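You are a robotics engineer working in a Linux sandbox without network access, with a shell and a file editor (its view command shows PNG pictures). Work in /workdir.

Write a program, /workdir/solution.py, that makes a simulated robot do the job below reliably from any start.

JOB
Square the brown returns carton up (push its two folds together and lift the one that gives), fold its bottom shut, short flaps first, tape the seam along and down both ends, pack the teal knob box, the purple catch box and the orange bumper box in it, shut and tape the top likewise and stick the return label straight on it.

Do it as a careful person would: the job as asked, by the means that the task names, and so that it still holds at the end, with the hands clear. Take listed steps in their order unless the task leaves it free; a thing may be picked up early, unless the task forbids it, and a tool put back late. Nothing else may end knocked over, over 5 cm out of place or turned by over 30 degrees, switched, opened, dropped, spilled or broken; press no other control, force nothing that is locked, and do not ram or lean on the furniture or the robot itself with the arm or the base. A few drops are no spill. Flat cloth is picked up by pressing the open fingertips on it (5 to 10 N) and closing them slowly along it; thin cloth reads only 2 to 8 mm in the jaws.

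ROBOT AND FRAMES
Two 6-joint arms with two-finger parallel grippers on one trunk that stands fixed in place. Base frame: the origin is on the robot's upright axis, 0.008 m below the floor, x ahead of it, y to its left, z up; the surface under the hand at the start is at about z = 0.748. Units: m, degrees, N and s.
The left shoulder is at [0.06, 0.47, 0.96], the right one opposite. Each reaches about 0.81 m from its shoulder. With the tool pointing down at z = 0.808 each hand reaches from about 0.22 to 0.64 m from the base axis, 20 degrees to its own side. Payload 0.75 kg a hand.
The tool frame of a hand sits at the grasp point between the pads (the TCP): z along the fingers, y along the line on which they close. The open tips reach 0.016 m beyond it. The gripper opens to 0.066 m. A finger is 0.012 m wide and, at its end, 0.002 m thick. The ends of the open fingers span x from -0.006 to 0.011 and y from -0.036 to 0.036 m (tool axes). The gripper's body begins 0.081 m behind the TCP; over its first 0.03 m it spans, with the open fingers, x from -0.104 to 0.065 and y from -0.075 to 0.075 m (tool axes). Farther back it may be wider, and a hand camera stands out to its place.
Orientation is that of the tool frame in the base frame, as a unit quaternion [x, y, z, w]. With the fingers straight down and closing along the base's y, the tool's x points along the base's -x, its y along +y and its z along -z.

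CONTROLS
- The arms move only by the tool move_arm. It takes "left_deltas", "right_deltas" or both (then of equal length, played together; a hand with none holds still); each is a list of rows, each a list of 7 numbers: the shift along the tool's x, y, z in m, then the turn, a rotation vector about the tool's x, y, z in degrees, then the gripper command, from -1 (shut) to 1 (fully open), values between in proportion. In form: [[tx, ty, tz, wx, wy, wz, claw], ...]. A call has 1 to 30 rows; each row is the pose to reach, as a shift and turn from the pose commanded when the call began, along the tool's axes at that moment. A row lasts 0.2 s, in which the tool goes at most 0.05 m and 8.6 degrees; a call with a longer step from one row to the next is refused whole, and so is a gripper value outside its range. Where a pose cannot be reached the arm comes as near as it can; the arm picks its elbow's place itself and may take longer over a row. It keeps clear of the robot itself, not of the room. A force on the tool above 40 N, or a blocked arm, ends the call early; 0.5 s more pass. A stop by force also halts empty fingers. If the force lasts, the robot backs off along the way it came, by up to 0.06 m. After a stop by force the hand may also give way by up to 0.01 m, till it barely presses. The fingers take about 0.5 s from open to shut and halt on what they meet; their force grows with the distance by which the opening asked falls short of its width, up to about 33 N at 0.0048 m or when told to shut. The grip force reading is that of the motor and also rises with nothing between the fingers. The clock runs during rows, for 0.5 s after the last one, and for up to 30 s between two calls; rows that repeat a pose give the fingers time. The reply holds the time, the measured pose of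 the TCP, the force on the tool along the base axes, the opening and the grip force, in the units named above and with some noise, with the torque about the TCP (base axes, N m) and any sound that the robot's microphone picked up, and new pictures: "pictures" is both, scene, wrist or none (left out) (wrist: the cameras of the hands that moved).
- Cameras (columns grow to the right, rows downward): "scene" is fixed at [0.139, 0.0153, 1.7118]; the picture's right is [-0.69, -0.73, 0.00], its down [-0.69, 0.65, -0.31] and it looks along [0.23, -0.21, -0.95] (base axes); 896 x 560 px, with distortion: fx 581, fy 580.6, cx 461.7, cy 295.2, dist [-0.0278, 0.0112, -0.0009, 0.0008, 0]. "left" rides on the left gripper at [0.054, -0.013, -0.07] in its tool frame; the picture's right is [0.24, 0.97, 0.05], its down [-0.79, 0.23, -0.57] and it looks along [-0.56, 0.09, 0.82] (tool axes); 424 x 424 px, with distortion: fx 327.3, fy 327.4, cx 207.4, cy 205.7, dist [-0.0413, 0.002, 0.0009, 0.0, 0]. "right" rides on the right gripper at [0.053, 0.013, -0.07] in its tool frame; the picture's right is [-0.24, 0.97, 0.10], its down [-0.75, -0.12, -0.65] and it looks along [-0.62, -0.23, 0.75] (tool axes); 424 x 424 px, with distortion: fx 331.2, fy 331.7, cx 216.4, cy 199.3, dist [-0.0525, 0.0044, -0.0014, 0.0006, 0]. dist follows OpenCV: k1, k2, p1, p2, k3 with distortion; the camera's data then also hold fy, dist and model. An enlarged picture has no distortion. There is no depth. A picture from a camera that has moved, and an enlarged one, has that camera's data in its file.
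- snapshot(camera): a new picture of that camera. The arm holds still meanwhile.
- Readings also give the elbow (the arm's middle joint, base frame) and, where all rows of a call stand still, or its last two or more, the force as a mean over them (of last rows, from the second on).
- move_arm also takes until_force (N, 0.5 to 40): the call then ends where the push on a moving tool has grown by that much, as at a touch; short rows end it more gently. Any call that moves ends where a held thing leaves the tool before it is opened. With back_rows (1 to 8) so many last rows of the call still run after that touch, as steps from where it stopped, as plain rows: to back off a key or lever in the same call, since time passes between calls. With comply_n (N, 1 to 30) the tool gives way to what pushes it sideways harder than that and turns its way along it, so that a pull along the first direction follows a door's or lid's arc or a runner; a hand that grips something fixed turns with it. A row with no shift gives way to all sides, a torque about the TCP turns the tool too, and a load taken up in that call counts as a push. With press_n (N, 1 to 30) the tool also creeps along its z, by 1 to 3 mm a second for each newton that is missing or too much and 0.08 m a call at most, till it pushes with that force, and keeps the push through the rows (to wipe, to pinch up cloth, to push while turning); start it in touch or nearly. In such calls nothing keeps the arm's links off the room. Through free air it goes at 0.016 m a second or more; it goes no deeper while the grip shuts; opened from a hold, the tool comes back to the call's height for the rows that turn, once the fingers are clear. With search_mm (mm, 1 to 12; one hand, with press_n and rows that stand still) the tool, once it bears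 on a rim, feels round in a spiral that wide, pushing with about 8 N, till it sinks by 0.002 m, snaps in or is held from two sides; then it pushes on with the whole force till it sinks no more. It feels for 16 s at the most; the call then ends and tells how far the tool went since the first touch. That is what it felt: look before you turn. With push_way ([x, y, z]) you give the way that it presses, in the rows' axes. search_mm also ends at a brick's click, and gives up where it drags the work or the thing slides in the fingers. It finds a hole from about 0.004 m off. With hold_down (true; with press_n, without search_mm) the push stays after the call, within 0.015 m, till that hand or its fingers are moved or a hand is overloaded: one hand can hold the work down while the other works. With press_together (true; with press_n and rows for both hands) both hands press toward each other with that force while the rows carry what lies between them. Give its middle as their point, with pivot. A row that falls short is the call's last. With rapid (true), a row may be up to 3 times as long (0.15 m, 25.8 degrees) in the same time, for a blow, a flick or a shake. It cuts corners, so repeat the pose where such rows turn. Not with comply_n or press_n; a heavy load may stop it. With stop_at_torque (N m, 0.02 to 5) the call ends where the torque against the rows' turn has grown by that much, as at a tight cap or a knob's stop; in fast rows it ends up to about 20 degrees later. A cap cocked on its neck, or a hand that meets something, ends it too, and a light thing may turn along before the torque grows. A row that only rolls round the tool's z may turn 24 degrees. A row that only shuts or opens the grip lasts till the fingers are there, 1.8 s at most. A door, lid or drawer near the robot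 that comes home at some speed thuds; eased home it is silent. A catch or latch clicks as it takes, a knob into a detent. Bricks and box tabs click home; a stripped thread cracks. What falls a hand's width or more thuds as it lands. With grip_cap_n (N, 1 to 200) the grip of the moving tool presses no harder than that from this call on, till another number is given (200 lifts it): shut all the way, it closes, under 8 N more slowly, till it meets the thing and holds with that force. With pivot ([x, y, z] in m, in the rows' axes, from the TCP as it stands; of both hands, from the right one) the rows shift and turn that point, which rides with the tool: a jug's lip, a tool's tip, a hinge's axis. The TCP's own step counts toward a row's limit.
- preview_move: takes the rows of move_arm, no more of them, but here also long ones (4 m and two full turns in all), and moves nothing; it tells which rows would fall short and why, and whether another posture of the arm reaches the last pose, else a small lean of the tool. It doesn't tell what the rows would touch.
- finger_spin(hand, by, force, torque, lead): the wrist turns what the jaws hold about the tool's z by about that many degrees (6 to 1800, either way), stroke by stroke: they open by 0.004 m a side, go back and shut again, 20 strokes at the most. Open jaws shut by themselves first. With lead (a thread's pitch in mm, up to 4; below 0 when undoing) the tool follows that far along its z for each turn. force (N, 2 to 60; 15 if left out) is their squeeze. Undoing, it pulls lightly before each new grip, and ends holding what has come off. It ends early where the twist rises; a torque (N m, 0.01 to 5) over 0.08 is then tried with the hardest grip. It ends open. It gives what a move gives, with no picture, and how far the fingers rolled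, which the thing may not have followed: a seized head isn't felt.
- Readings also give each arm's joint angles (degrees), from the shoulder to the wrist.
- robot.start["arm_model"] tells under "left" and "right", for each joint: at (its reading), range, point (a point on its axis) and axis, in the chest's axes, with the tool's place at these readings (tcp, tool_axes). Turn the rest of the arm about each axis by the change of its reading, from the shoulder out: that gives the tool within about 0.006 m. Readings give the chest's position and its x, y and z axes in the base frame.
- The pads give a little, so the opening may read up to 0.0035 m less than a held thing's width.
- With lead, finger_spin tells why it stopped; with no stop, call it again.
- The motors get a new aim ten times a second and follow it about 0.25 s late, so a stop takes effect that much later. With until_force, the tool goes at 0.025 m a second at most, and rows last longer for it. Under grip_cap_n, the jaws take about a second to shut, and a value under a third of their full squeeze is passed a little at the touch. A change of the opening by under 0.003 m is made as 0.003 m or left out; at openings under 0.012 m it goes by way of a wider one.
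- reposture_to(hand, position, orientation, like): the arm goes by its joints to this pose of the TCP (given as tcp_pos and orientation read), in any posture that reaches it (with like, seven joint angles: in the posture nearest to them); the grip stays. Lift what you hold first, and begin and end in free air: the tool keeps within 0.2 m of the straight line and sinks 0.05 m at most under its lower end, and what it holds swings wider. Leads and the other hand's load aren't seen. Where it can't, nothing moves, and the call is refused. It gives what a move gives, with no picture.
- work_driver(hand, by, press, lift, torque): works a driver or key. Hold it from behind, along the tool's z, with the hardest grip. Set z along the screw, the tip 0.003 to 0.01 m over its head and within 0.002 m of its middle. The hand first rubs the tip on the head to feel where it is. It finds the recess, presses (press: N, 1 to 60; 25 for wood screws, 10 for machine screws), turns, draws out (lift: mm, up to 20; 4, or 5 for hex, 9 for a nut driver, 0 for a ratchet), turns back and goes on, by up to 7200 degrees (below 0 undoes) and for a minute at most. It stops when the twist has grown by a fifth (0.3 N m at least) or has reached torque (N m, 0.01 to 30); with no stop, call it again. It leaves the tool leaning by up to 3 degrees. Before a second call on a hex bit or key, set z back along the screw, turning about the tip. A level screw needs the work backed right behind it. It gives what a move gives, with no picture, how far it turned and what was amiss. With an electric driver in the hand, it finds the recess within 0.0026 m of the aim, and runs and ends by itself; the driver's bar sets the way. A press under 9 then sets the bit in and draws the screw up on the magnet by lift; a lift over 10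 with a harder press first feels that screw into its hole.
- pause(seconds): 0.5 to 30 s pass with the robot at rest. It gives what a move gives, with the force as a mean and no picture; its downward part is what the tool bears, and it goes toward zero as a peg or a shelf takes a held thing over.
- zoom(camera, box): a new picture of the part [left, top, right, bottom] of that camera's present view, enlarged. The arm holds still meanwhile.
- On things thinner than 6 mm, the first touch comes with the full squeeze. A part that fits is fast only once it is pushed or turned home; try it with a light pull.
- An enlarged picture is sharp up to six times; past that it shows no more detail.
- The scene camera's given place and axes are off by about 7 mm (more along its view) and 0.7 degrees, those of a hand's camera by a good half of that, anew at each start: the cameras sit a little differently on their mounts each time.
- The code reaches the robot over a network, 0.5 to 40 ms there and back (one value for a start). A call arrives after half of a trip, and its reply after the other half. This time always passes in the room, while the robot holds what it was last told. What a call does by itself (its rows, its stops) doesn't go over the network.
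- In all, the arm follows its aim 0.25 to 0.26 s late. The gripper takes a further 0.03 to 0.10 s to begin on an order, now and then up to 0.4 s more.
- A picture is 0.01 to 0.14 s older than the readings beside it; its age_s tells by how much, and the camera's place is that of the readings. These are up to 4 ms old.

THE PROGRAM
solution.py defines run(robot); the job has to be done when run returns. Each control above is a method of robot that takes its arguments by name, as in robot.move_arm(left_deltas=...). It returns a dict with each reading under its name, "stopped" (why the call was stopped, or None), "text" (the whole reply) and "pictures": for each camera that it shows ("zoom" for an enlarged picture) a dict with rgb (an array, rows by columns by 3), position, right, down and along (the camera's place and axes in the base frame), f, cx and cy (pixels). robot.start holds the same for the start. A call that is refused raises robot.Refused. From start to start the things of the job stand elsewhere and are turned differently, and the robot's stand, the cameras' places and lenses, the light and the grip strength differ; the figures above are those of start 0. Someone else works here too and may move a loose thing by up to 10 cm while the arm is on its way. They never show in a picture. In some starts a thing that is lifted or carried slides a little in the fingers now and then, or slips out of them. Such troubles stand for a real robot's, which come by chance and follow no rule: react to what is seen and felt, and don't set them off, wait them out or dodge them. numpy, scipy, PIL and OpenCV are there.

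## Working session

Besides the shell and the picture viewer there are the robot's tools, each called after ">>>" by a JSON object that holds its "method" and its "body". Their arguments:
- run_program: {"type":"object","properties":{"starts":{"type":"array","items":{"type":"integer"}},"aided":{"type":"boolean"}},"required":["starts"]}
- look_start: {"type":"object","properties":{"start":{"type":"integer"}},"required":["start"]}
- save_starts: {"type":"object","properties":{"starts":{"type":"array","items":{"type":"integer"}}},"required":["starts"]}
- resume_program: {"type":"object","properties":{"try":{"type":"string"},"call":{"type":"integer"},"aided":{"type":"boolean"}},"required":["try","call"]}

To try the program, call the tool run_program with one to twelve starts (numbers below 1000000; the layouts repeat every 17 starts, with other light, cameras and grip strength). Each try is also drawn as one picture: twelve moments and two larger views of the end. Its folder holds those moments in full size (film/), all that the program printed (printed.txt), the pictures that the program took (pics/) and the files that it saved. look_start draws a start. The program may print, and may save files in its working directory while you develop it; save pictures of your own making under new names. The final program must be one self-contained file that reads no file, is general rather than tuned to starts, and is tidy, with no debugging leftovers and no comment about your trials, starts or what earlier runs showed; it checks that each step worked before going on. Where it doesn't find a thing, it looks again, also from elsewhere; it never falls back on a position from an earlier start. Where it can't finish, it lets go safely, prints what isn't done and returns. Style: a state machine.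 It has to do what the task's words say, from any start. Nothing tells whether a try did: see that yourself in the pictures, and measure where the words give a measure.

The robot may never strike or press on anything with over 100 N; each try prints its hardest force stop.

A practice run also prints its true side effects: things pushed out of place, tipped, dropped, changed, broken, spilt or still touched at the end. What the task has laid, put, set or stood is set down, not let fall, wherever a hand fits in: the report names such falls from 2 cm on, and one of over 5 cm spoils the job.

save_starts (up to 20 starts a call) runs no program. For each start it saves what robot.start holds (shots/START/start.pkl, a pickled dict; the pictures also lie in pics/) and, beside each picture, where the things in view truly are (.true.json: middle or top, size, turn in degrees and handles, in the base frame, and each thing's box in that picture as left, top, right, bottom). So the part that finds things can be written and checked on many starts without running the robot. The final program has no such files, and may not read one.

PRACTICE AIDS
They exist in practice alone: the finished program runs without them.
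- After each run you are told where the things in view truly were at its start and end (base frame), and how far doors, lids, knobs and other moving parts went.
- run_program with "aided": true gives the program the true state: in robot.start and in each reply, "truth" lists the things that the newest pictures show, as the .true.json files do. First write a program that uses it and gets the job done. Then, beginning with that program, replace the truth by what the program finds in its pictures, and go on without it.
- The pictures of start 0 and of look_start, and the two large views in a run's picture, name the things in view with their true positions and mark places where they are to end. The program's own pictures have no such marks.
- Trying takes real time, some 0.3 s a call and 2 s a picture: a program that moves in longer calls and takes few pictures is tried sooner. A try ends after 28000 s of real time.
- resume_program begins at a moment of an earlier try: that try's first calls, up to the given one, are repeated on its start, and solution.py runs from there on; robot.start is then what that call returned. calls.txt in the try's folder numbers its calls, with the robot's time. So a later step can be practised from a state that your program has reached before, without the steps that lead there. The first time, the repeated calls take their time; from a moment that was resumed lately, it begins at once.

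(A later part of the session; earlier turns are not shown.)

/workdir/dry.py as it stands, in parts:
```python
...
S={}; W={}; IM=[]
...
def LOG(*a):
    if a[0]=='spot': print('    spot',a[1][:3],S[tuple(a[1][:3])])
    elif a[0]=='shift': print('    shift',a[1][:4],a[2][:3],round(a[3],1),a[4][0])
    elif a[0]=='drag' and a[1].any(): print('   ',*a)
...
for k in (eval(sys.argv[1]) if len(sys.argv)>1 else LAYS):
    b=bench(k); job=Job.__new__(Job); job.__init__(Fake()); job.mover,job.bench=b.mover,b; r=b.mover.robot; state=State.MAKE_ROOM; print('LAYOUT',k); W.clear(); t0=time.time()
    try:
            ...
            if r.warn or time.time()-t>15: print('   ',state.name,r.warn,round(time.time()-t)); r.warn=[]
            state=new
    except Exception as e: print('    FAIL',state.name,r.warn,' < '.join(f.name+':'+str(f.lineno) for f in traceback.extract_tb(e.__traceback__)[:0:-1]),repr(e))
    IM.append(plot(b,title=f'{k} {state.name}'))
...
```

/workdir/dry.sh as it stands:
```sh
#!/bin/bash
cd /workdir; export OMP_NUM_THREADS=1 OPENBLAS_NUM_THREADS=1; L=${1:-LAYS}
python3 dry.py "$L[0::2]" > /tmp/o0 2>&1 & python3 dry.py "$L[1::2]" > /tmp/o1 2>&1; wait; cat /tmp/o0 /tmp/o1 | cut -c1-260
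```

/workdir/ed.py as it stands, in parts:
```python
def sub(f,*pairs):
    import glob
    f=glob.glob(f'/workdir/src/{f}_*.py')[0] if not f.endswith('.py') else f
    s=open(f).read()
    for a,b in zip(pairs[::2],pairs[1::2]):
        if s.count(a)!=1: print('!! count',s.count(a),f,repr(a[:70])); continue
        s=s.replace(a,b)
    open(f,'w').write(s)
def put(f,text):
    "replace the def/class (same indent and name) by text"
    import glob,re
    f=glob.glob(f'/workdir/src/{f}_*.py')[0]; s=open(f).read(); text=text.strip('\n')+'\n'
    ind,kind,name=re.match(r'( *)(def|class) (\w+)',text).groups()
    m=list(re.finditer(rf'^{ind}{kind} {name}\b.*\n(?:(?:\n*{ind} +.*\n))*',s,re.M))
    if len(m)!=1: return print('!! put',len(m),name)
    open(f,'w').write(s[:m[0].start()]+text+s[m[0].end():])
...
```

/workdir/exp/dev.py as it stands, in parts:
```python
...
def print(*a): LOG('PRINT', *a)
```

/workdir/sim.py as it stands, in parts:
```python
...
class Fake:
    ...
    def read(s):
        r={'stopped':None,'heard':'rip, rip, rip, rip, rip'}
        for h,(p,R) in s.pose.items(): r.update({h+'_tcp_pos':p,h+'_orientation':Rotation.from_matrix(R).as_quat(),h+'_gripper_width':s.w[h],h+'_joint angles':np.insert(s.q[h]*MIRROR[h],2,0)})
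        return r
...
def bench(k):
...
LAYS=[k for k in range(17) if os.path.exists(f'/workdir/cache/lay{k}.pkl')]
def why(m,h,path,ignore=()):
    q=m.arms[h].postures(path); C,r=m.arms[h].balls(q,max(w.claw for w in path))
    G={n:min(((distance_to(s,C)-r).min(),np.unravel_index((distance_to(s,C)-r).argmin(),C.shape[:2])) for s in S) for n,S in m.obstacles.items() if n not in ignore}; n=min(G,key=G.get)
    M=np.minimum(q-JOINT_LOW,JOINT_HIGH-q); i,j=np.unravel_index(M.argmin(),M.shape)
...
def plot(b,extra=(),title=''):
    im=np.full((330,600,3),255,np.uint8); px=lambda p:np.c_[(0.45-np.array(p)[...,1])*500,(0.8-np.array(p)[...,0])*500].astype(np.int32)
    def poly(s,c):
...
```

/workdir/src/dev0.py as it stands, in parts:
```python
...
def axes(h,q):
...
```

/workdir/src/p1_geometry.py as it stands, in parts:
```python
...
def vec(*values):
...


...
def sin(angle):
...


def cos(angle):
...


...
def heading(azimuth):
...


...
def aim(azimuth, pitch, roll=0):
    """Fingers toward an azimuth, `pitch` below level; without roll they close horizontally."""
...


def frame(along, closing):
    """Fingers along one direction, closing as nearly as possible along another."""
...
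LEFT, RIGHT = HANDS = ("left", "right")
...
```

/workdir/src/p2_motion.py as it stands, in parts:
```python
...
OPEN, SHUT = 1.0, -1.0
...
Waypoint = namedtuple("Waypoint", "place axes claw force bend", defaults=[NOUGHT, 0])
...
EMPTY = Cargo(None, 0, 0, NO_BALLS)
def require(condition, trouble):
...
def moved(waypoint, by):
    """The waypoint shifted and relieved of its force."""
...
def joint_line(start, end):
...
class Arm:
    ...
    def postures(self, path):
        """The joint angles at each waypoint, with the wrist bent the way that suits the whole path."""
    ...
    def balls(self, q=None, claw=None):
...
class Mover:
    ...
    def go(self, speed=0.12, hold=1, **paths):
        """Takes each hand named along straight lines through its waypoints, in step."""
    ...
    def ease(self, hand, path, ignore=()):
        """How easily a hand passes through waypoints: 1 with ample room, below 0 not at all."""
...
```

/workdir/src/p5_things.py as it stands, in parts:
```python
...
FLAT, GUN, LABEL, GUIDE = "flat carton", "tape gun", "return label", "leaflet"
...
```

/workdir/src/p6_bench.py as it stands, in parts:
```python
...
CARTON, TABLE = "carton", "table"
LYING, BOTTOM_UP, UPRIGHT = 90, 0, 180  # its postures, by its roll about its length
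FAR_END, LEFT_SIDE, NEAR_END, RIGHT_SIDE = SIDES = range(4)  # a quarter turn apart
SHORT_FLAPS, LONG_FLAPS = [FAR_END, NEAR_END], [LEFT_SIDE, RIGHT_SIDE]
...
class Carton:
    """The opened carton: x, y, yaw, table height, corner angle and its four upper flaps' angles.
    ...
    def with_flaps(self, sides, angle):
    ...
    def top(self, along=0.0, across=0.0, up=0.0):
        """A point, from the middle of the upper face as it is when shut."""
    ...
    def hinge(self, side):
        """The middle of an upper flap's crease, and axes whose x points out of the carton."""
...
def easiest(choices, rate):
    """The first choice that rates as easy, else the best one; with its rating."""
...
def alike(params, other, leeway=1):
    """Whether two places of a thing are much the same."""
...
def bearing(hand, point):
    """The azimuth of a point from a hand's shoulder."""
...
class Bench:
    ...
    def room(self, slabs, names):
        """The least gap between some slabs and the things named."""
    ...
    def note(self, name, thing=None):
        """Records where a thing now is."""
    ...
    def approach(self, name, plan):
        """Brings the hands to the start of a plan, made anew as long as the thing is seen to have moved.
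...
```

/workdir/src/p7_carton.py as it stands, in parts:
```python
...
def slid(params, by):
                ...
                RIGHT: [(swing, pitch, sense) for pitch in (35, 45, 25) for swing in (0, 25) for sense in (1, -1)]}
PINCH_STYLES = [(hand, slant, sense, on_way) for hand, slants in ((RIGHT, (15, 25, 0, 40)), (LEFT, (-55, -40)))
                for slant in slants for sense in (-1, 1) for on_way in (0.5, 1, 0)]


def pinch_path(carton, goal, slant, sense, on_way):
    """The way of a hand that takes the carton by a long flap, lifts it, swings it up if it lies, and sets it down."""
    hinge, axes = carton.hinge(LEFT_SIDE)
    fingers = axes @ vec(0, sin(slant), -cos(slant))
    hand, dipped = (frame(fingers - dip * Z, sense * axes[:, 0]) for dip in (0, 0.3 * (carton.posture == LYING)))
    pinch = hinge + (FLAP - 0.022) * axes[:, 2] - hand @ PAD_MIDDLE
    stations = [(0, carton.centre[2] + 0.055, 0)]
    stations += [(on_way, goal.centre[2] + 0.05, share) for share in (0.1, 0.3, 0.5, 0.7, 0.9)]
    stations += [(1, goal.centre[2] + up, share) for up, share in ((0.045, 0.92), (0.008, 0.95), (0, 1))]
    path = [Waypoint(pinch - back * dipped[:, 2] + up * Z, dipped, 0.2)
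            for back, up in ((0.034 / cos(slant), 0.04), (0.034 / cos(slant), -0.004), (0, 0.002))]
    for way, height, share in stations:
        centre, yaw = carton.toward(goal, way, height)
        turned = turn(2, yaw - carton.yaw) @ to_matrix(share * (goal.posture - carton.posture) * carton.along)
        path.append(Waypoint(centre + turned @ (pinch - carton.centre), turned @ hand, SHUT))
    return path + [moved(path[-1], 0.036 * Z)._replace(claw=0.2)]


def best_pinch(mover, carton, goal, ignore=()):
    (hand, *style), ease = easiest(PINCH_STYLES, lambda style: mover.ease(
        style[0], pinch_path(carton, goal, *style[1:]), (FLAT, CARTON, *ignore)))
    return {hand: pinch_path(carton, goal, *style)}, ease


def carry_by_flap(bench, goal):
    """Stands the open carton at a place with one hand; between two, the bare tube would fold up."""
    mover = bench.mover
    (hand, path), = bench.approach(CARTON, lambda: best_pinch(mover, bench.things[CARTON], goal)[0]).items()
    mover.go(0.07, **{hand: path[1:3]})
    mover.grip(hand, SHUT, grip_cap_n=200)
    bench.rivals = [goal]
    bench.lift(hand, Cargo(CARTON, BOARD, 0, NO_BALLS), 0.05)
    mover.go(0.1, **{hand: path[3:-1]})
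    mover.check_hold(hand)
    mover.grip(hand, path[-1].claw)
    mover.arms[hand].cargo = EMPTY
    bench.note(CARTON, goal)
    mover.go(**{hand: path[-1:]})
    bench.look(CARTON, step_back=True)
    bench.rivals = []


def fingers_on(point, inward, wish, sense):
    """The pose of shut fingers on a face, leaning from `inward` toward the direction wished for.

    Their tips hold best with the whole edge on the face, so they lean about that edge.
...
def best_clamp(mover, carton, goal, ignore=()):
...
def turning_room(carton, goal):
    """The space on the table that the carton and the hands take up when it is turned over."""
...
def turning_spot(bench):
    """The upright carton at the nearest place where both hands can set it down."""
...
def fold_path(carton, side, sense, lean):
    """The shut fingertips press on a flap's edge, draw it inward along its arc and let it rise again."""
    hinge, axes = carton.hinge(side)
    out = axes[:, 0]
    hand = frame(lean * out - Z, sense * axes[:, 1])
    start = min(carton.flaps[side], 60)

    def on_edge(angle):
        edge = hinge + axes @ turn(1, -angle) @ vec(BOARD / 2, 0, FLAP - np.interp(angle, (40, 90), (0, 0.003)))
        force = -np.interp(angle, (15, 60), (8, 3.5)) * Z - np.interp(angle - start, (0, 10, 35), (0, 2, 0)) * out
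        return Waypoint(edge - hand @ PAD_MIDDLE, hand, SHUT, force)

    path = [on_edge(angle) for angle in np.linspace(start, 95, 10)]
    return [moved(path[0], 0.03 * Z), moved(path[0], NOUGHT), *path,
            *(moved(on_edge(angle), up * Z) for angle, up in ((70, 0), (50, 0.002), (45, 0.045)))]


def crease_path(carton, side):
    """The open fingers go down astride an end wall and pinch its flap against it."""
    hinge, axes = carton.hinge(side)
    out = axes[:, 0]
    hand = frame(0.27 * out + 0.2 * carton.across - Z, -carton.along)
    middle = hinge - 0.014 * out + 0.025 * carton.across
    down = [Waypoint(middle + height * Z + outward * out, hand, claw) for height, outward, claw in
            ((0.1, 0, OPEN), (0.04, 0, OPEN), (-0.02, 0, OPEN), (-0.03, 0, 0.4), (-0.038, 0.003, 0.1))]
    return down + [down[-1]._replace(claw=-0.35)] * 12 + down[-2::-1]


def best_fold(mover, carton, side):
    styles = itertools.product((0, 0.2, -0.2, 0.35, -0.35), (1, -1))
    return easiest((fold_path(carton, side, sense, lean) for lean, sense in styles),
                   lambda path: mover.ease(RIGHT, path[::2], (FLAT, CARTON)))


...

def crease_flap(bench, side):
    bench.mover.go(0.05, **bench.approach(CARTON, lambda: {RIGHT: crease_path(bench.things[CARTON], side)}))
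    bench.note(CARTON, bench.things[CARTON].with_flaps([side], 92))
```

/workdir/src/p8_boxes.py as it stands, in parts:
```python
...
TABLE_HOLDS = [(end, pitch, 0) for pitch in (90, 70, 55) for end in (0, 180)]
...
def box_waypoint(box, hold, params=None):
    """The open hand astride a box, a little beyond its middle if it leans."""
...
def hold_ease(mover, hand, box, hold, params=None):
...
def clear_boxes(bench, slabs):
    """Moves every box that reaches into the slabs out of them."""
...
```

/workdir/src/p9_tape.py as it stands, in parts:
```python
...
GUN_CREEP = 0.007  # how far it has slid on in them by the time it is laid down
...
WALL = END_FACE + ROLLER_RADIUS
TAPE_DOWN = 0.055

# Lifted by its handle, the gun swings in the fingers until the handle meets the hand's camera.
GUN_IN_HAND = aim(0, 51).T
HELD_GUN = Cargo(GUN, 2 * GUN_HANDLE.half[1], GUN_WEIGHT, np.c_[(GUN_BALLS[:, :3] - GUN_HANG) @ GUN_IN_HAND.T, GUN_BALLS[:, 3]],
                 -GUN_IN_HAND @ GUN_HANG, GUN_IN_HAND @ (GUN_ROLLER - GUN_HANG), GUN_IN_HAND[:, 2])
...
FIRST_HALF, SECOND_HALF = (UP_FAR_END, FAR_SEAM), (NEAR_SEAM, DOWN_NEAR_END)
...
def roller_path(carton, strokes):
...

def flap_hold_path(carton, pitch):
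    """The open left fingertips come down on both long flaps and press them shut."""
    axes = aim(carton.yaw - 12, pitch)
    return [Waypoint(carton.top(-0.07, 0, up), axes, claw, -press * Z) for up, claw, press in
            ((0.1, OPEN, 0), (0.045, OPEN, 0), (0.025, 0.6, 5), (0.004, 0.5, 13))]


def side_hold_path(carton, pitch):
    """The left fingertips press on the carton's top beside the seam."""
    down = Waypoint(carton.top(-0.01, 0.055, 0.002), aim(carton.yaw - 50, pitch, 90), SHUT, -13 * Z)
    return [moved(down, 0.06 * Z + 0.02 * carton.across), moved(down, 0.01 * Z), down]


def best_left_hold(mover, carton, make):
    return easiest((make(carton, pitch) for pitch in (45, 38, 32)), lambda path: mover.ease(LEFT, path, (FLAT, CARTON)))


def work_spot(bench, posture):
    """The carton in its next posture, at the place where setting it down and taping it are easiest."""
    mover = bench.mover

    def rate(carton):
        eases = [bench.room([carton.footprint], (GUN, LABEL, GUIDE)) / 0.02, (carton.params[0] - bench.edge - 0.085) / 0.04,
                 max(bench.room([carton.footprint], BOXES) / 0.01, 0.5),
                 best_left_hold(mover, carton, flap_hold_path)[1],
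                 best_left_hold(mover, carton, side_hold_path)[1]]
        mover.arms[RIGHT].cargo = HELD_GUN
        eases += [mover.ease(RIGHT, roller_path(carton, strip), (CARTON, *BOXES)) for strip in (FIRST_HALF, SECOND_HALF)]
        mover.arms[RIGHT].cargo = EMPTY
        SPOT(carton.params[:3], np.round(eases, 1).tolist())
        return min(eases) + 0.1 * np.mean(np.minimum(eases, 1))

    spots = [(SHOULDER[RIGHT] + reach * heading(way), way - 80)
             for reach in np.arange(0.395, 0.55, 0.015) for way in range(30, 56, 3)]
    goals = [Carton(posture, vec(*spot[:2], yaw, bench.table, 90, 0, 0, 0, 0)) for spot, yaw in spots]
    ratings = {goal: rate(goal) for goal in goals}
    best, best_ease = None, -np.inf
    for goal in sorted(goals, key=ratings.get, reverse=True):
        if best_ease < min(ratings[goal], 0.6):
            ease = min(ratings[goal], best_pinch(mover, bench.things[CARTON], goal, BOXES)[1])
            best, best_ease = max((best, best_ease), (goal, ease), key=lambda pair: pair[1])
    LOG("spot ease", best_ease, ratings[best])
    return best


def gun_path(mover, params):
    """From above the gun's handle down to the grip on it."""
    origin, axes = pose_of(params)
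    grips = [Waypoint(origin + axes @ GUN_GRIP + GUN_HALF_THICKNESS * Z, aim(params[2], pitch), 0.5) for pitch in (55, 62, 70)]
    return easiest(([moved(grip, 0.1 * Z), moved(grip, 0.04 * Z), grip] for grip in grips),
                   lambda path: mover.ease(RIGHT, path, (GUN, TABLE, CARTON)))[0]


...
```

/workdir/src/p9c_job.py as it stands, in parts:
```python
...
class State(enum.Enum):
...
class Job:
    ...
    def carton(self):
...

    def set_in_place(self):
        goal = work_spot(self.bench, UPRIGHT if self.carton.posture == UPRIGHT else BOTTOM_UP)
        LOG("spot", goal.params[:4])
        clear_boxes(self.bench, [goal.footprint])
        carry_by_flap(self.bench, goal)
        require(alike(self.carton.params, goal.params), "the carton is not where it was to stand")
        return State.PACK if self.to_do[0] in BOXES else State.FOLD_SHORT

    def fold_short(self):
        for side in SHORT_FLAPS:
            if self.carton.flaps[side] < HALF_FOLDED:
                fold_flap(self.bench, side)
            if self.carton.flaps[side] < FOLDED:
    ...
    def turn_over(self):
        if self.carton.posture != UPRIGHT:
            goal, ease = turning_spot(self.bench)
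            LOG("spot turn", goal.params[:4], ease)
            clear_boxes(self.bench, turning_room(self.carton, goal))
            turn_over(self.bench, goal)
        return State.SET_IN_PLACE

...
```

View /workdir/v/a.jpg

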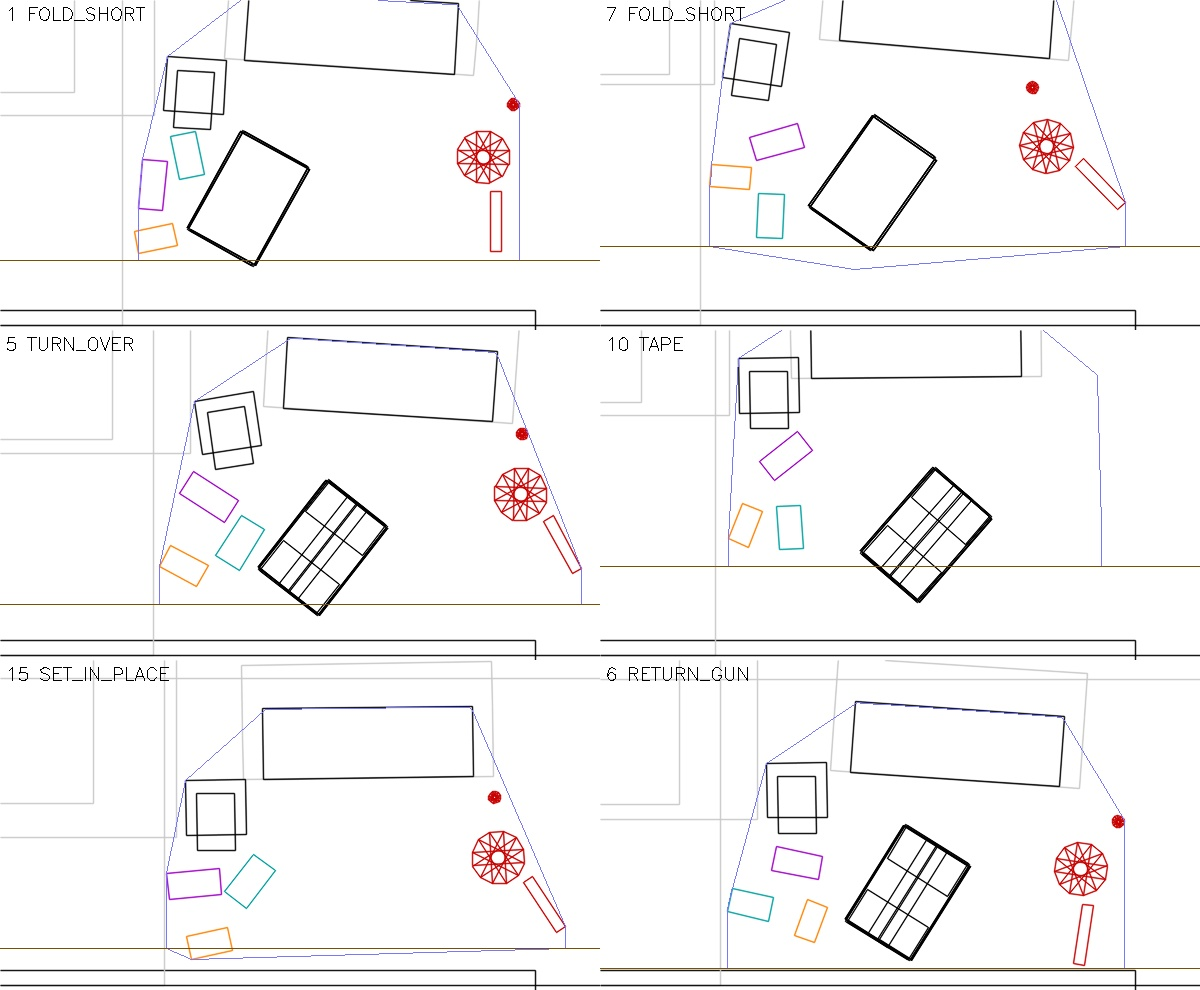

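```bash
cd /workdir && cat ed.py | head -40; cat > _e.py <<'EOF'
from ed import *
sub('p7','''PINCH_STYLES = [(hand, slant, sense, on_way) for hand, slants in ((RIGHT, (15, 25, 0, 40)), (LEFT, (-55, -40)))
                for slant in slants for sense in (-1, 1) for on_way in (0.5, 1, 0)]''',
'''PINCH_STYLES = [(hand, slant, sense, on_way) for hand, slants in ((RIGHT, (15, 25, 0, 40, 52)), (LEFT, (-55, -40)))
                for slant in slants for sense in (-1, 1) for on_way in (0.5, 1, 0)]''',
'def pinch_path(carton, goal, slant, sense, on_way):','def pinch_path(carton, goal, slant, sense, on_way, side=LEFT_SIDE):',
'''    hinge, axes = carton.hinge(LEFT_SIDE)
    fingers = axes @ vec(0, sin(slant), -cos(slant))
''','''    hinge, axes = carton.hinge(side)
    fingers = carton.axes @ vec(-sin(slant), 0, -cos(slant))
''',
'''    hand = frame(lean * out - Z, sense * axes[:, 1])
''','''    hand = frame(lean * heading(bearing(RIGHT, hinge)) - Z, sense * axes[:, 1])
''',
'(0, 0.2, -0.2, 0.35, -0.35)','(0, 0.2, -0.2, 0.35)',
'def crease_path(carton, side):','def crease_path(carton, side, lean):',
'0.2 * carton.across - Z','lean * carton.across - Z')
put('p7','''def best_pinch(mover, carton, goal, ignore=()):
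    sides = [LEFT_SIDE] if carton.posture == LYING else LONG_FLAPS
    (hand, path), ease = easiest(((hand, pinch_path(carton, goal, *style, side)) for hand, *style in PINCH_STYLES for side in sides),
                                 lambda way: mover.ease(*way, (FLAT, CARTON, *ignore)))
    return {hand: path}, ease


def nearest_stand(bench, near, posture, yaws, room, ease):
    """The carton standing at a free place, as near to another as the work there allows; and how well it does.

    For a place, `room` gives the slabs that the work takes up and `ease` how easily it is done.
    """
    def rate(carton):
        space = min(bench.room([carton.footprint], (GUN, LABEL, GUIDE)) / 0.02, (carton.centre[0] - bench.edge - 0.085) / 0.035,
                    max(bench.room(room(carton), BOXES) / 0.005, 0.5))
        return min(space, ease(carton)) if space > 0 else -9

    spots = [near[:3], *itertools.product(np.arange(0.3, 0.56, 0.015), np.arange(-0.3, -0.05, 0.015), yaws)]
    spots.sort(key=lambda spot: np.linalg.norm((spot - near[:3]) / (1, 1, 500)))
    return easiest((Carton(posture, vec(*spot, bench.table, 90, 0, 0, 0, 0)) for spot in spots), rate)


def next_stand(bench, goal):
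    """The goal if one hand can carry the carton there, else a place on the way."""
    return nearest_stand(bench, goal.params, goal.posture, (-60, -85), lambda stand: [stand.footprint],
                         lambda stand: best_pinch(bench.mover, bench.things[CARTON], stand, BOXES)[1])
''')
put('p7','''def turning_spot(bench, carton):
    """The upright carton at the nearest place where both hands can set it down."""
    return nearest_stand(bench, carton.params, UPRIGHT, (-55, -67, -80), functools.partial(turning_room, carton),
                         lambda goal: best_clamp(bench.mover, carton, goal, BOXES)[1])
''')
put('p7','''def crease_flap(bench, side):
    def plan():
        return {RIGHT: easiest((crease_path(bench.things[CARTON], side, lean) for lean in (0.2, 0.35)),
                               lambda path: bench.mover.ease(RIGHT, path[:5], [CARTON]))[0]}

    bench.mover.go(0.05, **bench.approach(CARTON, plan))
    bench.note(CARTON, bench.things[CARTON].with_flaps([side], 92))
''')
EOF
python3 _e.py && echo > _e.py
cat > /tmp/t.py <<'EOF'
exec(open('/workdir/sim.py').read())
b=bench(10); m=b.mover
t=time.time(); c=Carton(BOTTOM_UP,vec(.4,-.15,-38,b.table,90,0,0,0,0)); best_pinch(m,Carton(LYING,np.r_[b.things[FLAT].params[:4],90,0,0,0,0]),c); print(time.time()-t)
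for post in (BOTTOM_UP,UPRIGHT):
  print('x \\ y: flap hold, side hold, tape1, tape2, fold')
  ys=np.arange(-0.24,-0.07,0.02); print('     ',*[f'{y:6.2f}' for y in ys])
  for x in np.arange(0.30,0.47,0.02):
    o=[]
    for y in ys:
        c=Carton(post,vec(x,y,bearing(RIGHT,vec(x,y,0))-80,b.table,90,0,0,0,0))
        e=[best_left_hold(m,c,f)[1] for f in (flap_hold_path,side_hold_path)]
        m.arms[RIGHT].cargo=HELD_GUN; e+=[m.ease(RIGHT,roller_path(c,s),(FLAT,CARTON,GUN,*BOXES)) for s in (FIRST_HALF,SECOND_HALF)]; m.arms[RIGHT].cargo=EMPTY
        e+=[min(best_fold(m,c,s)[1] for s in SIDES)]
        o.append(' '+''.join('-' if v<0 else '+' if v>=.6 else str(int(v*10)) for v in e))
    print(f'{x:5.2f}',*o)
EOF
export OMP_NUM_THREADS=1 OPENBLAS_NUM_THREADS=1; python3 /tmp/t.py
```

```text
def sub(f,*pairs):
    import glob
    f=glob.glob(f'/workdir/src/{f}_*.py')[0] if not f.endswith('.py') else f
    s=open(f).read()
    for a,b in zip(pairs[::2],pairs[1::2]):
        if s.count(a)!=1: print('!! count',s.count(a),f,repr(a[:70])); continue
        s=s.replace(a,b)
    open(f,'w').write(s)
def put(f,text):
    "replace the def/class (same indent and name) by text"
    import glob,re
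    f=glob.glob(f'/workdir/src/{f}_*.py')[0]; s=open(f).read(); text=text.strip('\n')+'\n'
    ind,kind,name=re.match(r'( *)(def|class) (\w+)',text).groups()
    m=list(re.finditer(rf'^{ind}{kind} {name}\b.*\n(?:(?:\n*{ind} +.*\n))*',s,re.M))
    if len(m)!=1: return print('!! put',len(m),name)
    open(f,'w').write(s[:m[0].start()]+text+s[m[0].end():])
def cut(f,name,ind=''):
    import glob,re
    f=glob.glob(f'/workdir/src/{f}_*.py')[0]; s=open(f).read()
    s,n=re.subn(rf'^{ind}(def|class) {name}\b.*\n(?:(?:\n*{ind} +.*\n))*\n*','',s,flags=re.M)
    if n!=1: print('!! cut',n,name)
    open(f,'w').write(s)
if __name__=='__main__':
    import sys,re,glob
    s=''.join(open(f).read() for f in sorted(glob.glob('/workdir/src/p[0-9]*.py')))
    for name in sys.argv[1:]:
        for m in re.finditer(rf'^( *)(?:def|class) {name}\b.*\n(?:(?:\n*\1 +.*\n))*',s,re.M): print(m.group(0))
0.12152481079101562
x \ y: flap hold, side hold, tape1, tape2, fold
       -0.24  -0.22  -0.20  -0.18  -0.16  -0.14  -0.12  -0.10  -0.08
 0.30  4++++  +++++  +++++  +++++  +++++  +++++  +++++  +++++  +++++
 0.32  54+++  +++++  +++++  +++++  +++++  +++++  +++++  +++++  +++++
 0.34  +-+++  +++++  +++++  +++++  +++++  +++++  +++++  +++++  +++++
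 0.36  5-+++  +-+++  +++++  +++++  +++++  +++++  +++++  +++++  ++++2
 0.38  4-+++  +-+++  +0+++  +++++  +++++  +++++  +++++  ++++3  ++++-
 0.40  2-+++  +-+++  +-+++  +2+++  +++++  +++++  ++++3  ++++0  ++++-
 0.42  --+++  +-+++  +-+++  +-+++  +2+++  ++++3  ++++0  ++++-  ++++-
 0.44  --+++  3-+++  +-+++  +-+++  +-++2  +2++0  ++++-  ++++-  ++++-
 0.46  --+++  --+++  +-++5  +-++1  +-++-  +-++-  +1++-  ++++-  ++++-
x \ y: flap hold, side hold, tape1, tape2, fold
       -0.24  -0.22  -0.20  -0.18  -0.16  -0.14  -0.12  -0.10  -0.08
 0.30  +++-+  +++-+  +++-+  +++-+  +++-+  +++-+  +++-+  +++-+  +++-+
 0.32  +++-+  +++-+  +++-+  +++-+  +++-+  +++-+  +++-+  +++-+  +++-+
 0.34  +2+3+  +++2+  +++1+  +++1+  +++0+  +++-+  +++-+  +++-+  +++-+
 0.36  +-+++  +4+++  +++++  +++++  +++++  +++5+  +++4+  +++3+  +++2+
 0.38  +-+++  +-+++  +++++  +++++  +++++  +++++  +++++  +++++  +++++
 0.40  +-+++  +-+++  +-+++  +++++  +++++  +++++  +++++  +++++  ++++5
 0.42  +-+++  +-+++  +-+++  +-+++  +++++  +++++  +++++  +++++  ++++1
 0.44  4-+++  5-+++  +-+++  +-+++  +-+++  +++++  +++++  ++++1  ++++-
 0.46  1-+++  5-+++  +-+++  +-+++  +-+++  +-++5  ++++1  ++++-  ++++-
```

```bash
cd /workdir && cat > /tmp/t.py <<'EOF'
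exec(open('/workdir/sim.py').read())
b=bench(10); m=b.mover
for x,y in ((.33,-.16),(.38,-.17),(.43,-.14),(.36,-.08)):
  c=Carton(BOTTOM_UP,vec(x,y,bearing(RIGHT,vec(x,y,0))-80,b.table,90,90,90,90,90)); m.arms[RIGHT].cargo=HELD_GUN
  P=roller_path(c,SECOND_HALF); q=m.arms[RIGHT].postures(P); q=np.vstack([joint_line(a,bb) for a,bb in zip(q,q[1:])]); C,r=m.arms[RIGHT].balls(q,SHUT)
  print(x,y)
  for al,sw in ((-.01,50),(-.01,40),(-.01,60),(-.03,60),(.02,40),(.02,30)):
    o=[]
    for p in (45,38,32,25):
        w=Waypoint(c.top(al,.055,.002),aim(c.yaw-sw,p,90),SHUT); ql=m.arms[LEFT].postures([w])[0]; L,rl=m.arms[LEFT].balls(ql,SHUT)
        D=np.linalg.norm(C[:,:,None]-L,axis=-1)-r[:,None]-rl; i=np.unravel_index(D.argmin(),D.shape)
        o.append(f'{D.min()*1000:4.0f}@{i[0]}/{len(q)} r{i[1]} l{i[2]} q3 {ql[2]:.0f}')
    print('  ',al,sw,' | '.join(o))
b=bench(6); m=b.mover; p=gun_path(m,slid(b.things[GUN].params,-GUN_CREEP*heading(b.things[GUN].params[2]))); print(b.things[GUN].params, m.arms[RIGHT].postures(p))
EOF
export OMP_NUM_THREADS=1 OPENBLAS_NUM_THREADS=1; python3 /tmp/t.py
```

```text
0.33 -0.16
   -0.01 50   -4@19/61 r26 l17 q3 74 |    6@19/61 r26 l17 q3 81 |   14@39/61 r23 l17 q3 86 |   18@9/61 r28 l0 q3 90
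   -0.01 40  -28@19/61 r26 l17 q3 77 |  -18@20/61 r26 l17 q3 84 |  -12@39/61 r23 l17 q3 89 |   -7@46/61 r22 l17 q3 93
   -0.01 60   17@9/61 r28 l0 q3 69 |   17@9/61 r28 l0 q3 76 |   18@9/61 r28 l0 q3 81 |   18@9/61 r28 l0 q3 85
   -0.03 60   16@12/61 r28 l0 q3 76 |   17@12/61 r28 l0 q3 82 |   17@12/61 r28 l0 q3 86 |   18@12/61 r28 l0 q3 90
   0.02 40  -32@16/61 r26 l17 q3 67 |  -22@17/61 r26 l17 q3 75 |  -13@17/61 r26 l17 q3 80 |   -4@60/61 r28 l17 q3 85
   0.02 30  -56@16/61 r26 l17 q3 68 |  -46@17/61 r26 l17 q3 76 |  -35@18/61 r26 l17 q3 81 |  -30@60/61 r28 l17 q3 86
0.38 -0.17
   -0.01 50   -4@18/59 r26 l17 q3 54 |    7@18/59 r26 l17 q3 62 |   14@46/59 r22 l17 q3 68 |   18@9/59 r28 l0 q3 73
   -0.01 40  -27@18/59 r26 l17 q3 60 |  -18@19/59 r26 l17 q3 68 |  -12@46/59 r22 l17 q3 74 |   -7@44/59 r22 l17 q3 79
   -0.01 60   17@9/59 r28 l0 q3 44 |   18@9/59 r28 l0 q3 53 |   18@9/59 r28 l0 q3 59 |   19@9/59 r28 l0 q3 64
   -0.03 60   16@11/59 r28 l0 q3 55 |   17@11/59 r28 l0 q3 62 |   18@11/59 r28 l0 q3 67 |   18@11/59 r28 l0 q3 71
   0.02 40  -31@15/59 r26 l17 q3 44 |  -22@16/59 r26 l17 q3 56 |  -12@17/59 r26 l17 q3 62 |   -4@58/59 r28 l17 q3 68
   0.02 30  -55@15/59 r26 l17 q3 49 |  -46@16/59 r26 l17 q3 60 |  -35@17/59 r26 l17 q3 66 |  -30@58/59 r28 l17 q3 72
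0.43 -0.14
   -0.01 50   -3@17/56 r26 l17 q3 46 |    7@17/56 r26 l17 q3 55 |   14@44/56 r22 l17 q3 61 |   19@9/56 r28 l0 q3 66
   -0.01 40  -27@17/56 r26 l17 q3 55 |  -18@18/56 r26 l17 q3 63 |  -12@44/56 r22 l17 q3 69 |   -7@43/56 r22 l17 q3 74
   -0.01 60   18@8/56 r28 l0 q3 30 |   19@8/56 r28 l0 q3 42 |   19@8/56 r28 l0 q3 49 |   20@8/56 r28 l0 q3 54
   -0.03 60   17@11/56 r28 l0 q3 46 |   18@11/56 r28 l0 q3 54 |   18@11/56 r28 l0 q3 59 |   19@11/56 r28 l0 q3 63
   0.02 40  -30@15/56 r26 l17 q3 36 |  -21@15/56 r26 l17 q3 49 |  -12@16/56 r26 l17 q3 56 |   -4@55/56 r28 l17 q3 63
   0.02 30  -54@14/56 r26 l17 q3 44 |  -45@15/56 r26 l17 q3 56 |  -35@16/56 r26 l17 q3 63 |  -30@55/56 r28 l17 q3 69
0.36 -0.08
   -0.01 50   -3@17/56 r26 l17 q3 91 |    7@17/56 r26 l17 q3 97 |   14@44/56 r22 l17 q3 101 |   19@9/56 r28 l0 q3 105
   -0.01 40  -27@17/56 r26 l17 q3 94 |  -18@18/56 r26 l17 q3 100 |  -12@44/56 r22 l17 q3 104 |   -7@43/56 r22 l17 q3 108
   -0.01 60   18@8/56 r28 l0 q3 87 |   18@8/56 r28 l0 q3 92 |   19@8/56 r28 l0 q3 96 |   20@8/56 r28 l0 q3 99
   -0.03 60   17@11/56 r28 l0 q3 92 |   18@11/56 r28 l0 q3 97 |   18@11/56 r28 l0 q3 101 |   19@11/56 r28 l0 q3 104
   0.02 40  -30@15/56 r26 l17 q3 86 |  -21@15/56 r26 l17 q3 92 |  -12@16/56 r26 l17 q3 97 |   -4@55/56 r28 l17 q3 101
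   0.02 30  -54@14/56 r26 l17 q3 87 |  -45@15/56 r26 l17 q3 94 |  -35@16/56 r26 l17 q3 98 |  -30@55/56 r28 l17 q3 102
[ 0.345 -0.515 -8.826  0.736  1.   ] [[ -14.94   -21.028  154.71     4.684   26.499   -9.942]
 [ -14.94    -4.9    158.969   19.124    6.385  -24.762]
 [ -14.94     8.54   159.64   165.451    8.339 -171.347]]
```

```bash
cd /workdir && cat > _e.py <<'EOF'
from ed import *
put('p7','''def nearest_stand(bench, near, posture, yaws, room, ease):
    """The carton standing at a free place, as near to another (x, y, yaw) as the work there allows.

    For a place, `yaws` gives the ways to turn it, `room` the slabs that the work takes up and `ease` how easy it is.
    """
    def rate(carton):
        space = min(bench.room([carton.footprint], (GUN, LABEL, GUIDE)) / 0.02, (carton.centre[0] - bench.edge - 0.08) / 0.04,
                    max(bench.room(room(carton), BOXES) / 0.005, 0.5))
        return min(space, ease(carton)) if space > 0 else -9

    grid = itertools.product(np.arange(0.3, 0.56, 0.015), np.arange(-0.29, -0.05, 0.015))
    spots = [near] + [vec(x, y, yaw) for x, y in grid for yaw in yaws(vec(x, y, 0))]
    spots.sort(key=lambda spot: np.linalg.norm((spot - near) / (1, 1, 500)))
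    stand, rating = easiest((Carton(posture, vec(*spot, bench.table, 90, 0, 0, 0, 0)) for spot in spots), rate)
    LOG("spot", stand.params[:3], rating)
    require(rating > 0, "there is no good place for the carton")
    return stand
''')
put('p7','''def next_stand(bench, goal):
    """The goal if one hand can carry the carton there, else a place on the way."""
    return nearest_stand(bench, goal.params[:3], goal.posture, lambda _: (-50, -80), lambda stand: [stand.footprint],
                         lambda stand: best_pinch(bench.mover, bench.things[CARTON], stand, BOXES)[1])
''')
put('p7','''def turning_spot(bench, carton):
    """The upright carton at the nearest place where both hands can set it down."""
    return nearest_stand(bench, carton.params[:3], UPRIGHT, lambda _: (-55, -67, -80), functools.partial(turning_room, carton),
                         lambda goal: best_clamp(bench.mover, carton, goal, BOXES)[1])
''')
put('p9','''def work_spot(bench, posture):
    """The standing carton at a place where the hands can fold and tape it."""
    mover = bench.mover

    def ease(carton):
        holds = [best_left_hold(mover, carton, make)[1] for make in (flap_hold_path, side_hold_path)]
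        folds = [best_fold(mover, carton, side)[1] for side in (FAR_END, LEFT_SIDE)]
        mover.arms[RIGHT].cargo = HELD_GUN
        strips = [mover.ease(RIGHT, roller_path(carton, half), (CARTON, *BOXES)) for half in (FIRST_HALF, SECOND_HALF)]
        mover.arms[RIGHT].cargo = EMPTY
        return min(holds + folds + strips)

    return nearest_stand(bench, HANDIEST_SPOT, posture, lambda place: [bearing(RIGHT, place) - 80],
                         lambda carton: [carton.footprint], ease)
''')
sub('p9','''TAPE_DOWN = 0.055
''','''TAPE_DOWN = 0.055
HANDIEST_SPOT = vec(0.345, -0.165, -33)  # x, y and yaw of the carton that suit both arms' reach best
''',
'''def side_hold_path(carton, pitch):''','''def side_hold_path(carton, flatter):''',
'carton.top(-0.01, 0.055, 0.002), aim(carton.yaw - 50, pitch, 90)','carton.top(-0.025, 0.055, 0.002), aim(carton.yaw - 53, 36 - flatter, 90)',
'def flap_hold_path(carton, pitch):','def flap_hold_path(carton, flatter):',
'aim(carton.yaw - 12, pitch)','aim(carton.yaw - 12, 45 - flatter)',
'(make(carton, pitch) for pitch in (45, 38, 32))','(make(carton, flatter) for flatter in (0, 5, 10))',
'''aim(params[2], pitch), 0.5) for pitch in (55, 62, 70)]''','''aim(params[2] + twist, pitch), 0.5)
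             for twist in (0, 6, -6) for pitch in (55, 62, 70, 78)]''')
put('p9c','''    def set_in_place(self):
        bench = self.bench
        goal = work_spot(bench, UPRIGHT if self.carton.posture == UPRIGHT else BOTTOM_UP)
        if self.carton.posture == goal.posture and alike(self.carton.params, goal.params):
            return State.PACK if self.to_do[0] in BOXES else State.FOLD_SHORT
        stand = next_stand(bench, goal)
        later = turning_room(goal, turning_spot(bench, goal)) if goal.posture == BOTTOM_UP else []
        clear_boxes(bench, [stand.footprint, goal.footprint, *later])
        carry_by_flap(bench, stand)
        require(alike(self.carton.params, stand.params), "the carton is not where it was to stand")
        return State.SET_IN_PLACE
''')
sub('p9c','''            goal, ease = turning_spot(self.bench)
            LOG("spot turn", goal.params[:4], ease)
''','''            goal = turning_spot(self.bench, self.carton)
''')
sub('dry.py',"print('    spot',a[1][:3],S[tuple(a[1][:3])])","print('    spot',sys._getframe(2).f_code.co_name[:4],a[1][:3],round(a[2],1))",
"            state=new\n","            state=new; n+=1; assert n<40\n","W.clear(); t0=time.time()","W.clear(); t0=time.time(); n=0")
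EOF
python3 _e.py && echo > _e.py; (time ./dry.sh '[1,7,6,5,10,15]') 2>&1 | grep -v "robot s"
```

```text
LAYOUT 1
    shift oran [-0.09  0.06  0.  ] 0.6 ('right', (0, 55, 0))
    spot work [  0.39   -0.17  -37.726] 0.8
    spot next [  0.39   -0.215 -50.   ] 0.6
    spot turn [  0.465  -0.2   -55.   ] 0.8
    spot work [  0.39   -0.17  -37.726] 0.8
    spot next [  0.39   -0.17  -37.726] 0.8
    spot turn [  0.465  -0.2   -55.   ] 0.8
    spot work [  0.39   -0.17  -37.726] 0.8
    spot turn [  0.465  -0.2   -55.   ] 0.8
    spot work [  0.39   -0.17  -37.726] 0.8
    spot next [  0.39   -0.17  -37.726] 0.8
    spot work [  0.39   -0.17  -37.726] 0.8
    shift teal [-0.15  0.03 60.  ] 0.1 ('left', (0, 70, 0))
    PACK ['l: q3 63 q2=48@0 retur 1@0b20'] 8
    shift purp [ -0.105  -0.06  -90.   ] 0.6 ('left', (0, 90, 0))
    FAIL TAPE [] go:216 < go:17 < tape_seam:135 < tape:130 Setback("a move is beyond the left arm's reach")
LAYOUT 6
    drag [-0.03  -0.005]
    spot work [  0.345  -0.165 -33.   ] 1
    spot next [  0.345  -0.165 -33.   ] 0.8
    spot turn [  0.375  -0.29  -80.   ] 0.6
    SET_IN_PLACE [] 23
    spot work [  0.345  -0.165 -33.   ] 1
    spot turn [  0.375  -0.29  -80.   ] 0.6
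    TURN_OVER [] 24
    spot work [  0.375  -0.17  -36.397] 0.8
    spot next [  0.375  -0.17  -36.397] 0.9
    spot work [  0.375  -0.17  -36.397] 0.8
    shift teal [-0.015 -0.03   0.   ] 0.7 ('left', (0, 90, 0))
    shift purp [ -0.   0. -30.] 0.1 ('right', (0, 70, 0))
    PACK ['r: q3 59 q2=56@1 retur -3@1b7'] 8
    FAIL TAPE [] go:216 < go:17 < tape_seam:135 < tape:130 Setback("a move is beyond the left arm's reach")
LAYOUT 10
    drag [-0.069 -0.012]
    shift teal [-0.    0.03  0.  ] 0.7 ('left', (0, 90, 0))
    spot work [  0.435  -0.155 -39.97 ] 0.3
    spot next [  0.435  -0.155 -80.   ] 0.7
    spot turn [  0.465  -0.17  -55.   ] 0.7
    SET_IN_PLACE [] 15
    spot work [  0.435  -0.155 -39.97 ] 0.3
    spot next [  0.435  -0.155 -39.97 ] 0.7
    spot turn [  0.465  -0.17  -55.   ] 0.7
    spot work [  0.435  -0.155 -39.97 ] 0.3
    FAIL TAPE [] go:216 < go:17 < tape_seam:135 < tape:130 Setback("a move is beyond the left arm's reach")
LAYOUT 7
    drag [-0.01   0.028]
    shift teal [-0.03   0.045 60.   ] 0.6 ('left', (0, 90, 0))
    shift purp [ 0.015  0.    30.   ] 0.9 ('left', (180, 70, 0))
    spot work [  0.42   -0.17  -40.194] 0.6
    spot next [  0.42   -0.125 -50.   ] 0.8
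    spot turn [  0.465  -0.185 -55.   ] 0.7
    spot work [  0.42   -0.17  -40.194] 0.6
    spot next [  0.42   -0.17  -40.194] 0.8
    spot turn [  0.465  -0.185 -55.   ] 0.7
    spot work [  0.42   -0.17  -40.194] 0.6
    FAIL TAPE [] go:216 < go:17 < tape_seam:135 < tape:130 Setback("a move is beyond the left arm's reach")
LAYOUT 5
    drag [-0.043  0.025]
    OPEN_UP ['l: q3 48 q2=66@0 teal  -3@0b11'] 0
    spot work [  0.36  -0.17 -35.  ] 0.5
    spot next [  0.36  -0.23 -50.  ] 0.6
    spot turn [  0.42  -0.17 -67.  ] 0.5
    shift teal [ 0.09   0.105 60.   ] -0.1 ('left', (0, 55, 0))
    FAIL SET_IN_PLACE [] shift_box:79 < clear_boxes:96 < set_in_place:95 Setback('there is no free spot for the teal knob box')
LAYOUT 15
    drag [-0.015 -0.003]
    shift teal [0.03 0.03 0.  ] 0.0 ('right', (0, 90, 0))
    OPEN_UP ['l: q3 68 q2=55@2 teal  -10@1b2'] 0
    SQUARE ['l: q3 71 q2=52@0 teal  -8@0b2'] 0
    spot work [  0.345  -0.23  -39.899] 0.6
    spot next [  0.345  -0.23  -39.899] 0.4
    spot turn [  0.375  -0.23  -80.   ] 0.5
    shift teal [ 0.21 -0.3  90.  ] -0.2 ('right', (0, 70, 0))
    FAIL SET_IN_PLACE [] shift_box:79 < clear_boxes:96 < set_in_place:95 Setback('there is no free spot for the teal knob box')

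real	2m15.324s
user	3m47.028s
sys	0m0.277s
```

```bash
cd /workdir && cat > /tmp/t.py <<'EOF'
exec(open('/workdir/sim.py').read())
I=[]
for k in LAYS:
    b=bench(k); m=b.mover; I.append(plot(b,title=str(k))[:,60:540])
    for n in BOXES:
        box=b.things[n]; o=[]; best=-9
        for h in HANDS:
            e,hold=max((hold_ease(m,h,box,x),x) for x in TABLE_HOLDS); a=box_waypoint(box,hold); best=max(best,e)
            o.append(f'{e:.1f} {hold[:2]} '+why(m,h,[a,moved(a,.02*Z),moved(a,.08*Z)],(n,TABLE,FLAT,'unknown')))
        if best<0.6: print(k,n[:4],box.params[:3],*o)
cv2.imwrite('v/a.jpg',np.vstack([np.hstack(I[i:i+4]) for i in (0,4,8)]))
EOF
export OMP_NUM_THREADS=1 OPENBLAS_NUM_THREADS=1; python3 /tmp/t.py
```

```text
1 teal [ 0.489  0.076 11.608] 0.1 (0, 70) l: q3 62 q2=53@0 purpl -2@0b1 -4.0 (180, 90) r: q3 11 q3=11@0 orang 1@0b0
1 oran [ 0.488 -0.012 11.256] -1.4 (0, 55) l: q3 32 q3=32@2 teal  4@0b2 0.6 (0, 55) r: q3 66 q2=55@0 teal  4@0b2
3 purp [ 0.407  0.105 59.523] 0.2 (0, 70) l: q3 67 q2=50@0 retur 1@0b7 0.0 (0, 55) r: q3 52 q2=60@0 retur -1@0b7
4 purp [ 0.388  0.177 98.796] 0.6 (0, 90) l: q3 95 q6=-141@0 retur 4@0b7 -4.0 (180, 90) r: q3 11 q3=11@0 teal  64@0b15
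5 purp [ 0.466  0.032 57.566] -0.7 (180, 55) l: q3 43 q3=43@2 retur -15@0b3 0.3 (0, 55) r: q3 62 q2=56@0 retur 5@1b6
6 purp [ 0.394  0.055 78.642] -0.0 (180, 90) l: q3 65 q2=50@0 retur -5@0b3 0.1 (0, 70) r: q3 57 q2=56@0 retur -3@0b7
15 oran [  0.233   0.032 101.939] -0.7 (0, 55) l: q3 41 q3=41@2 shoul -15@0b11 -0.7 (0, 55) r: q3 98 q2=40@0 shoul -15@0b11
```

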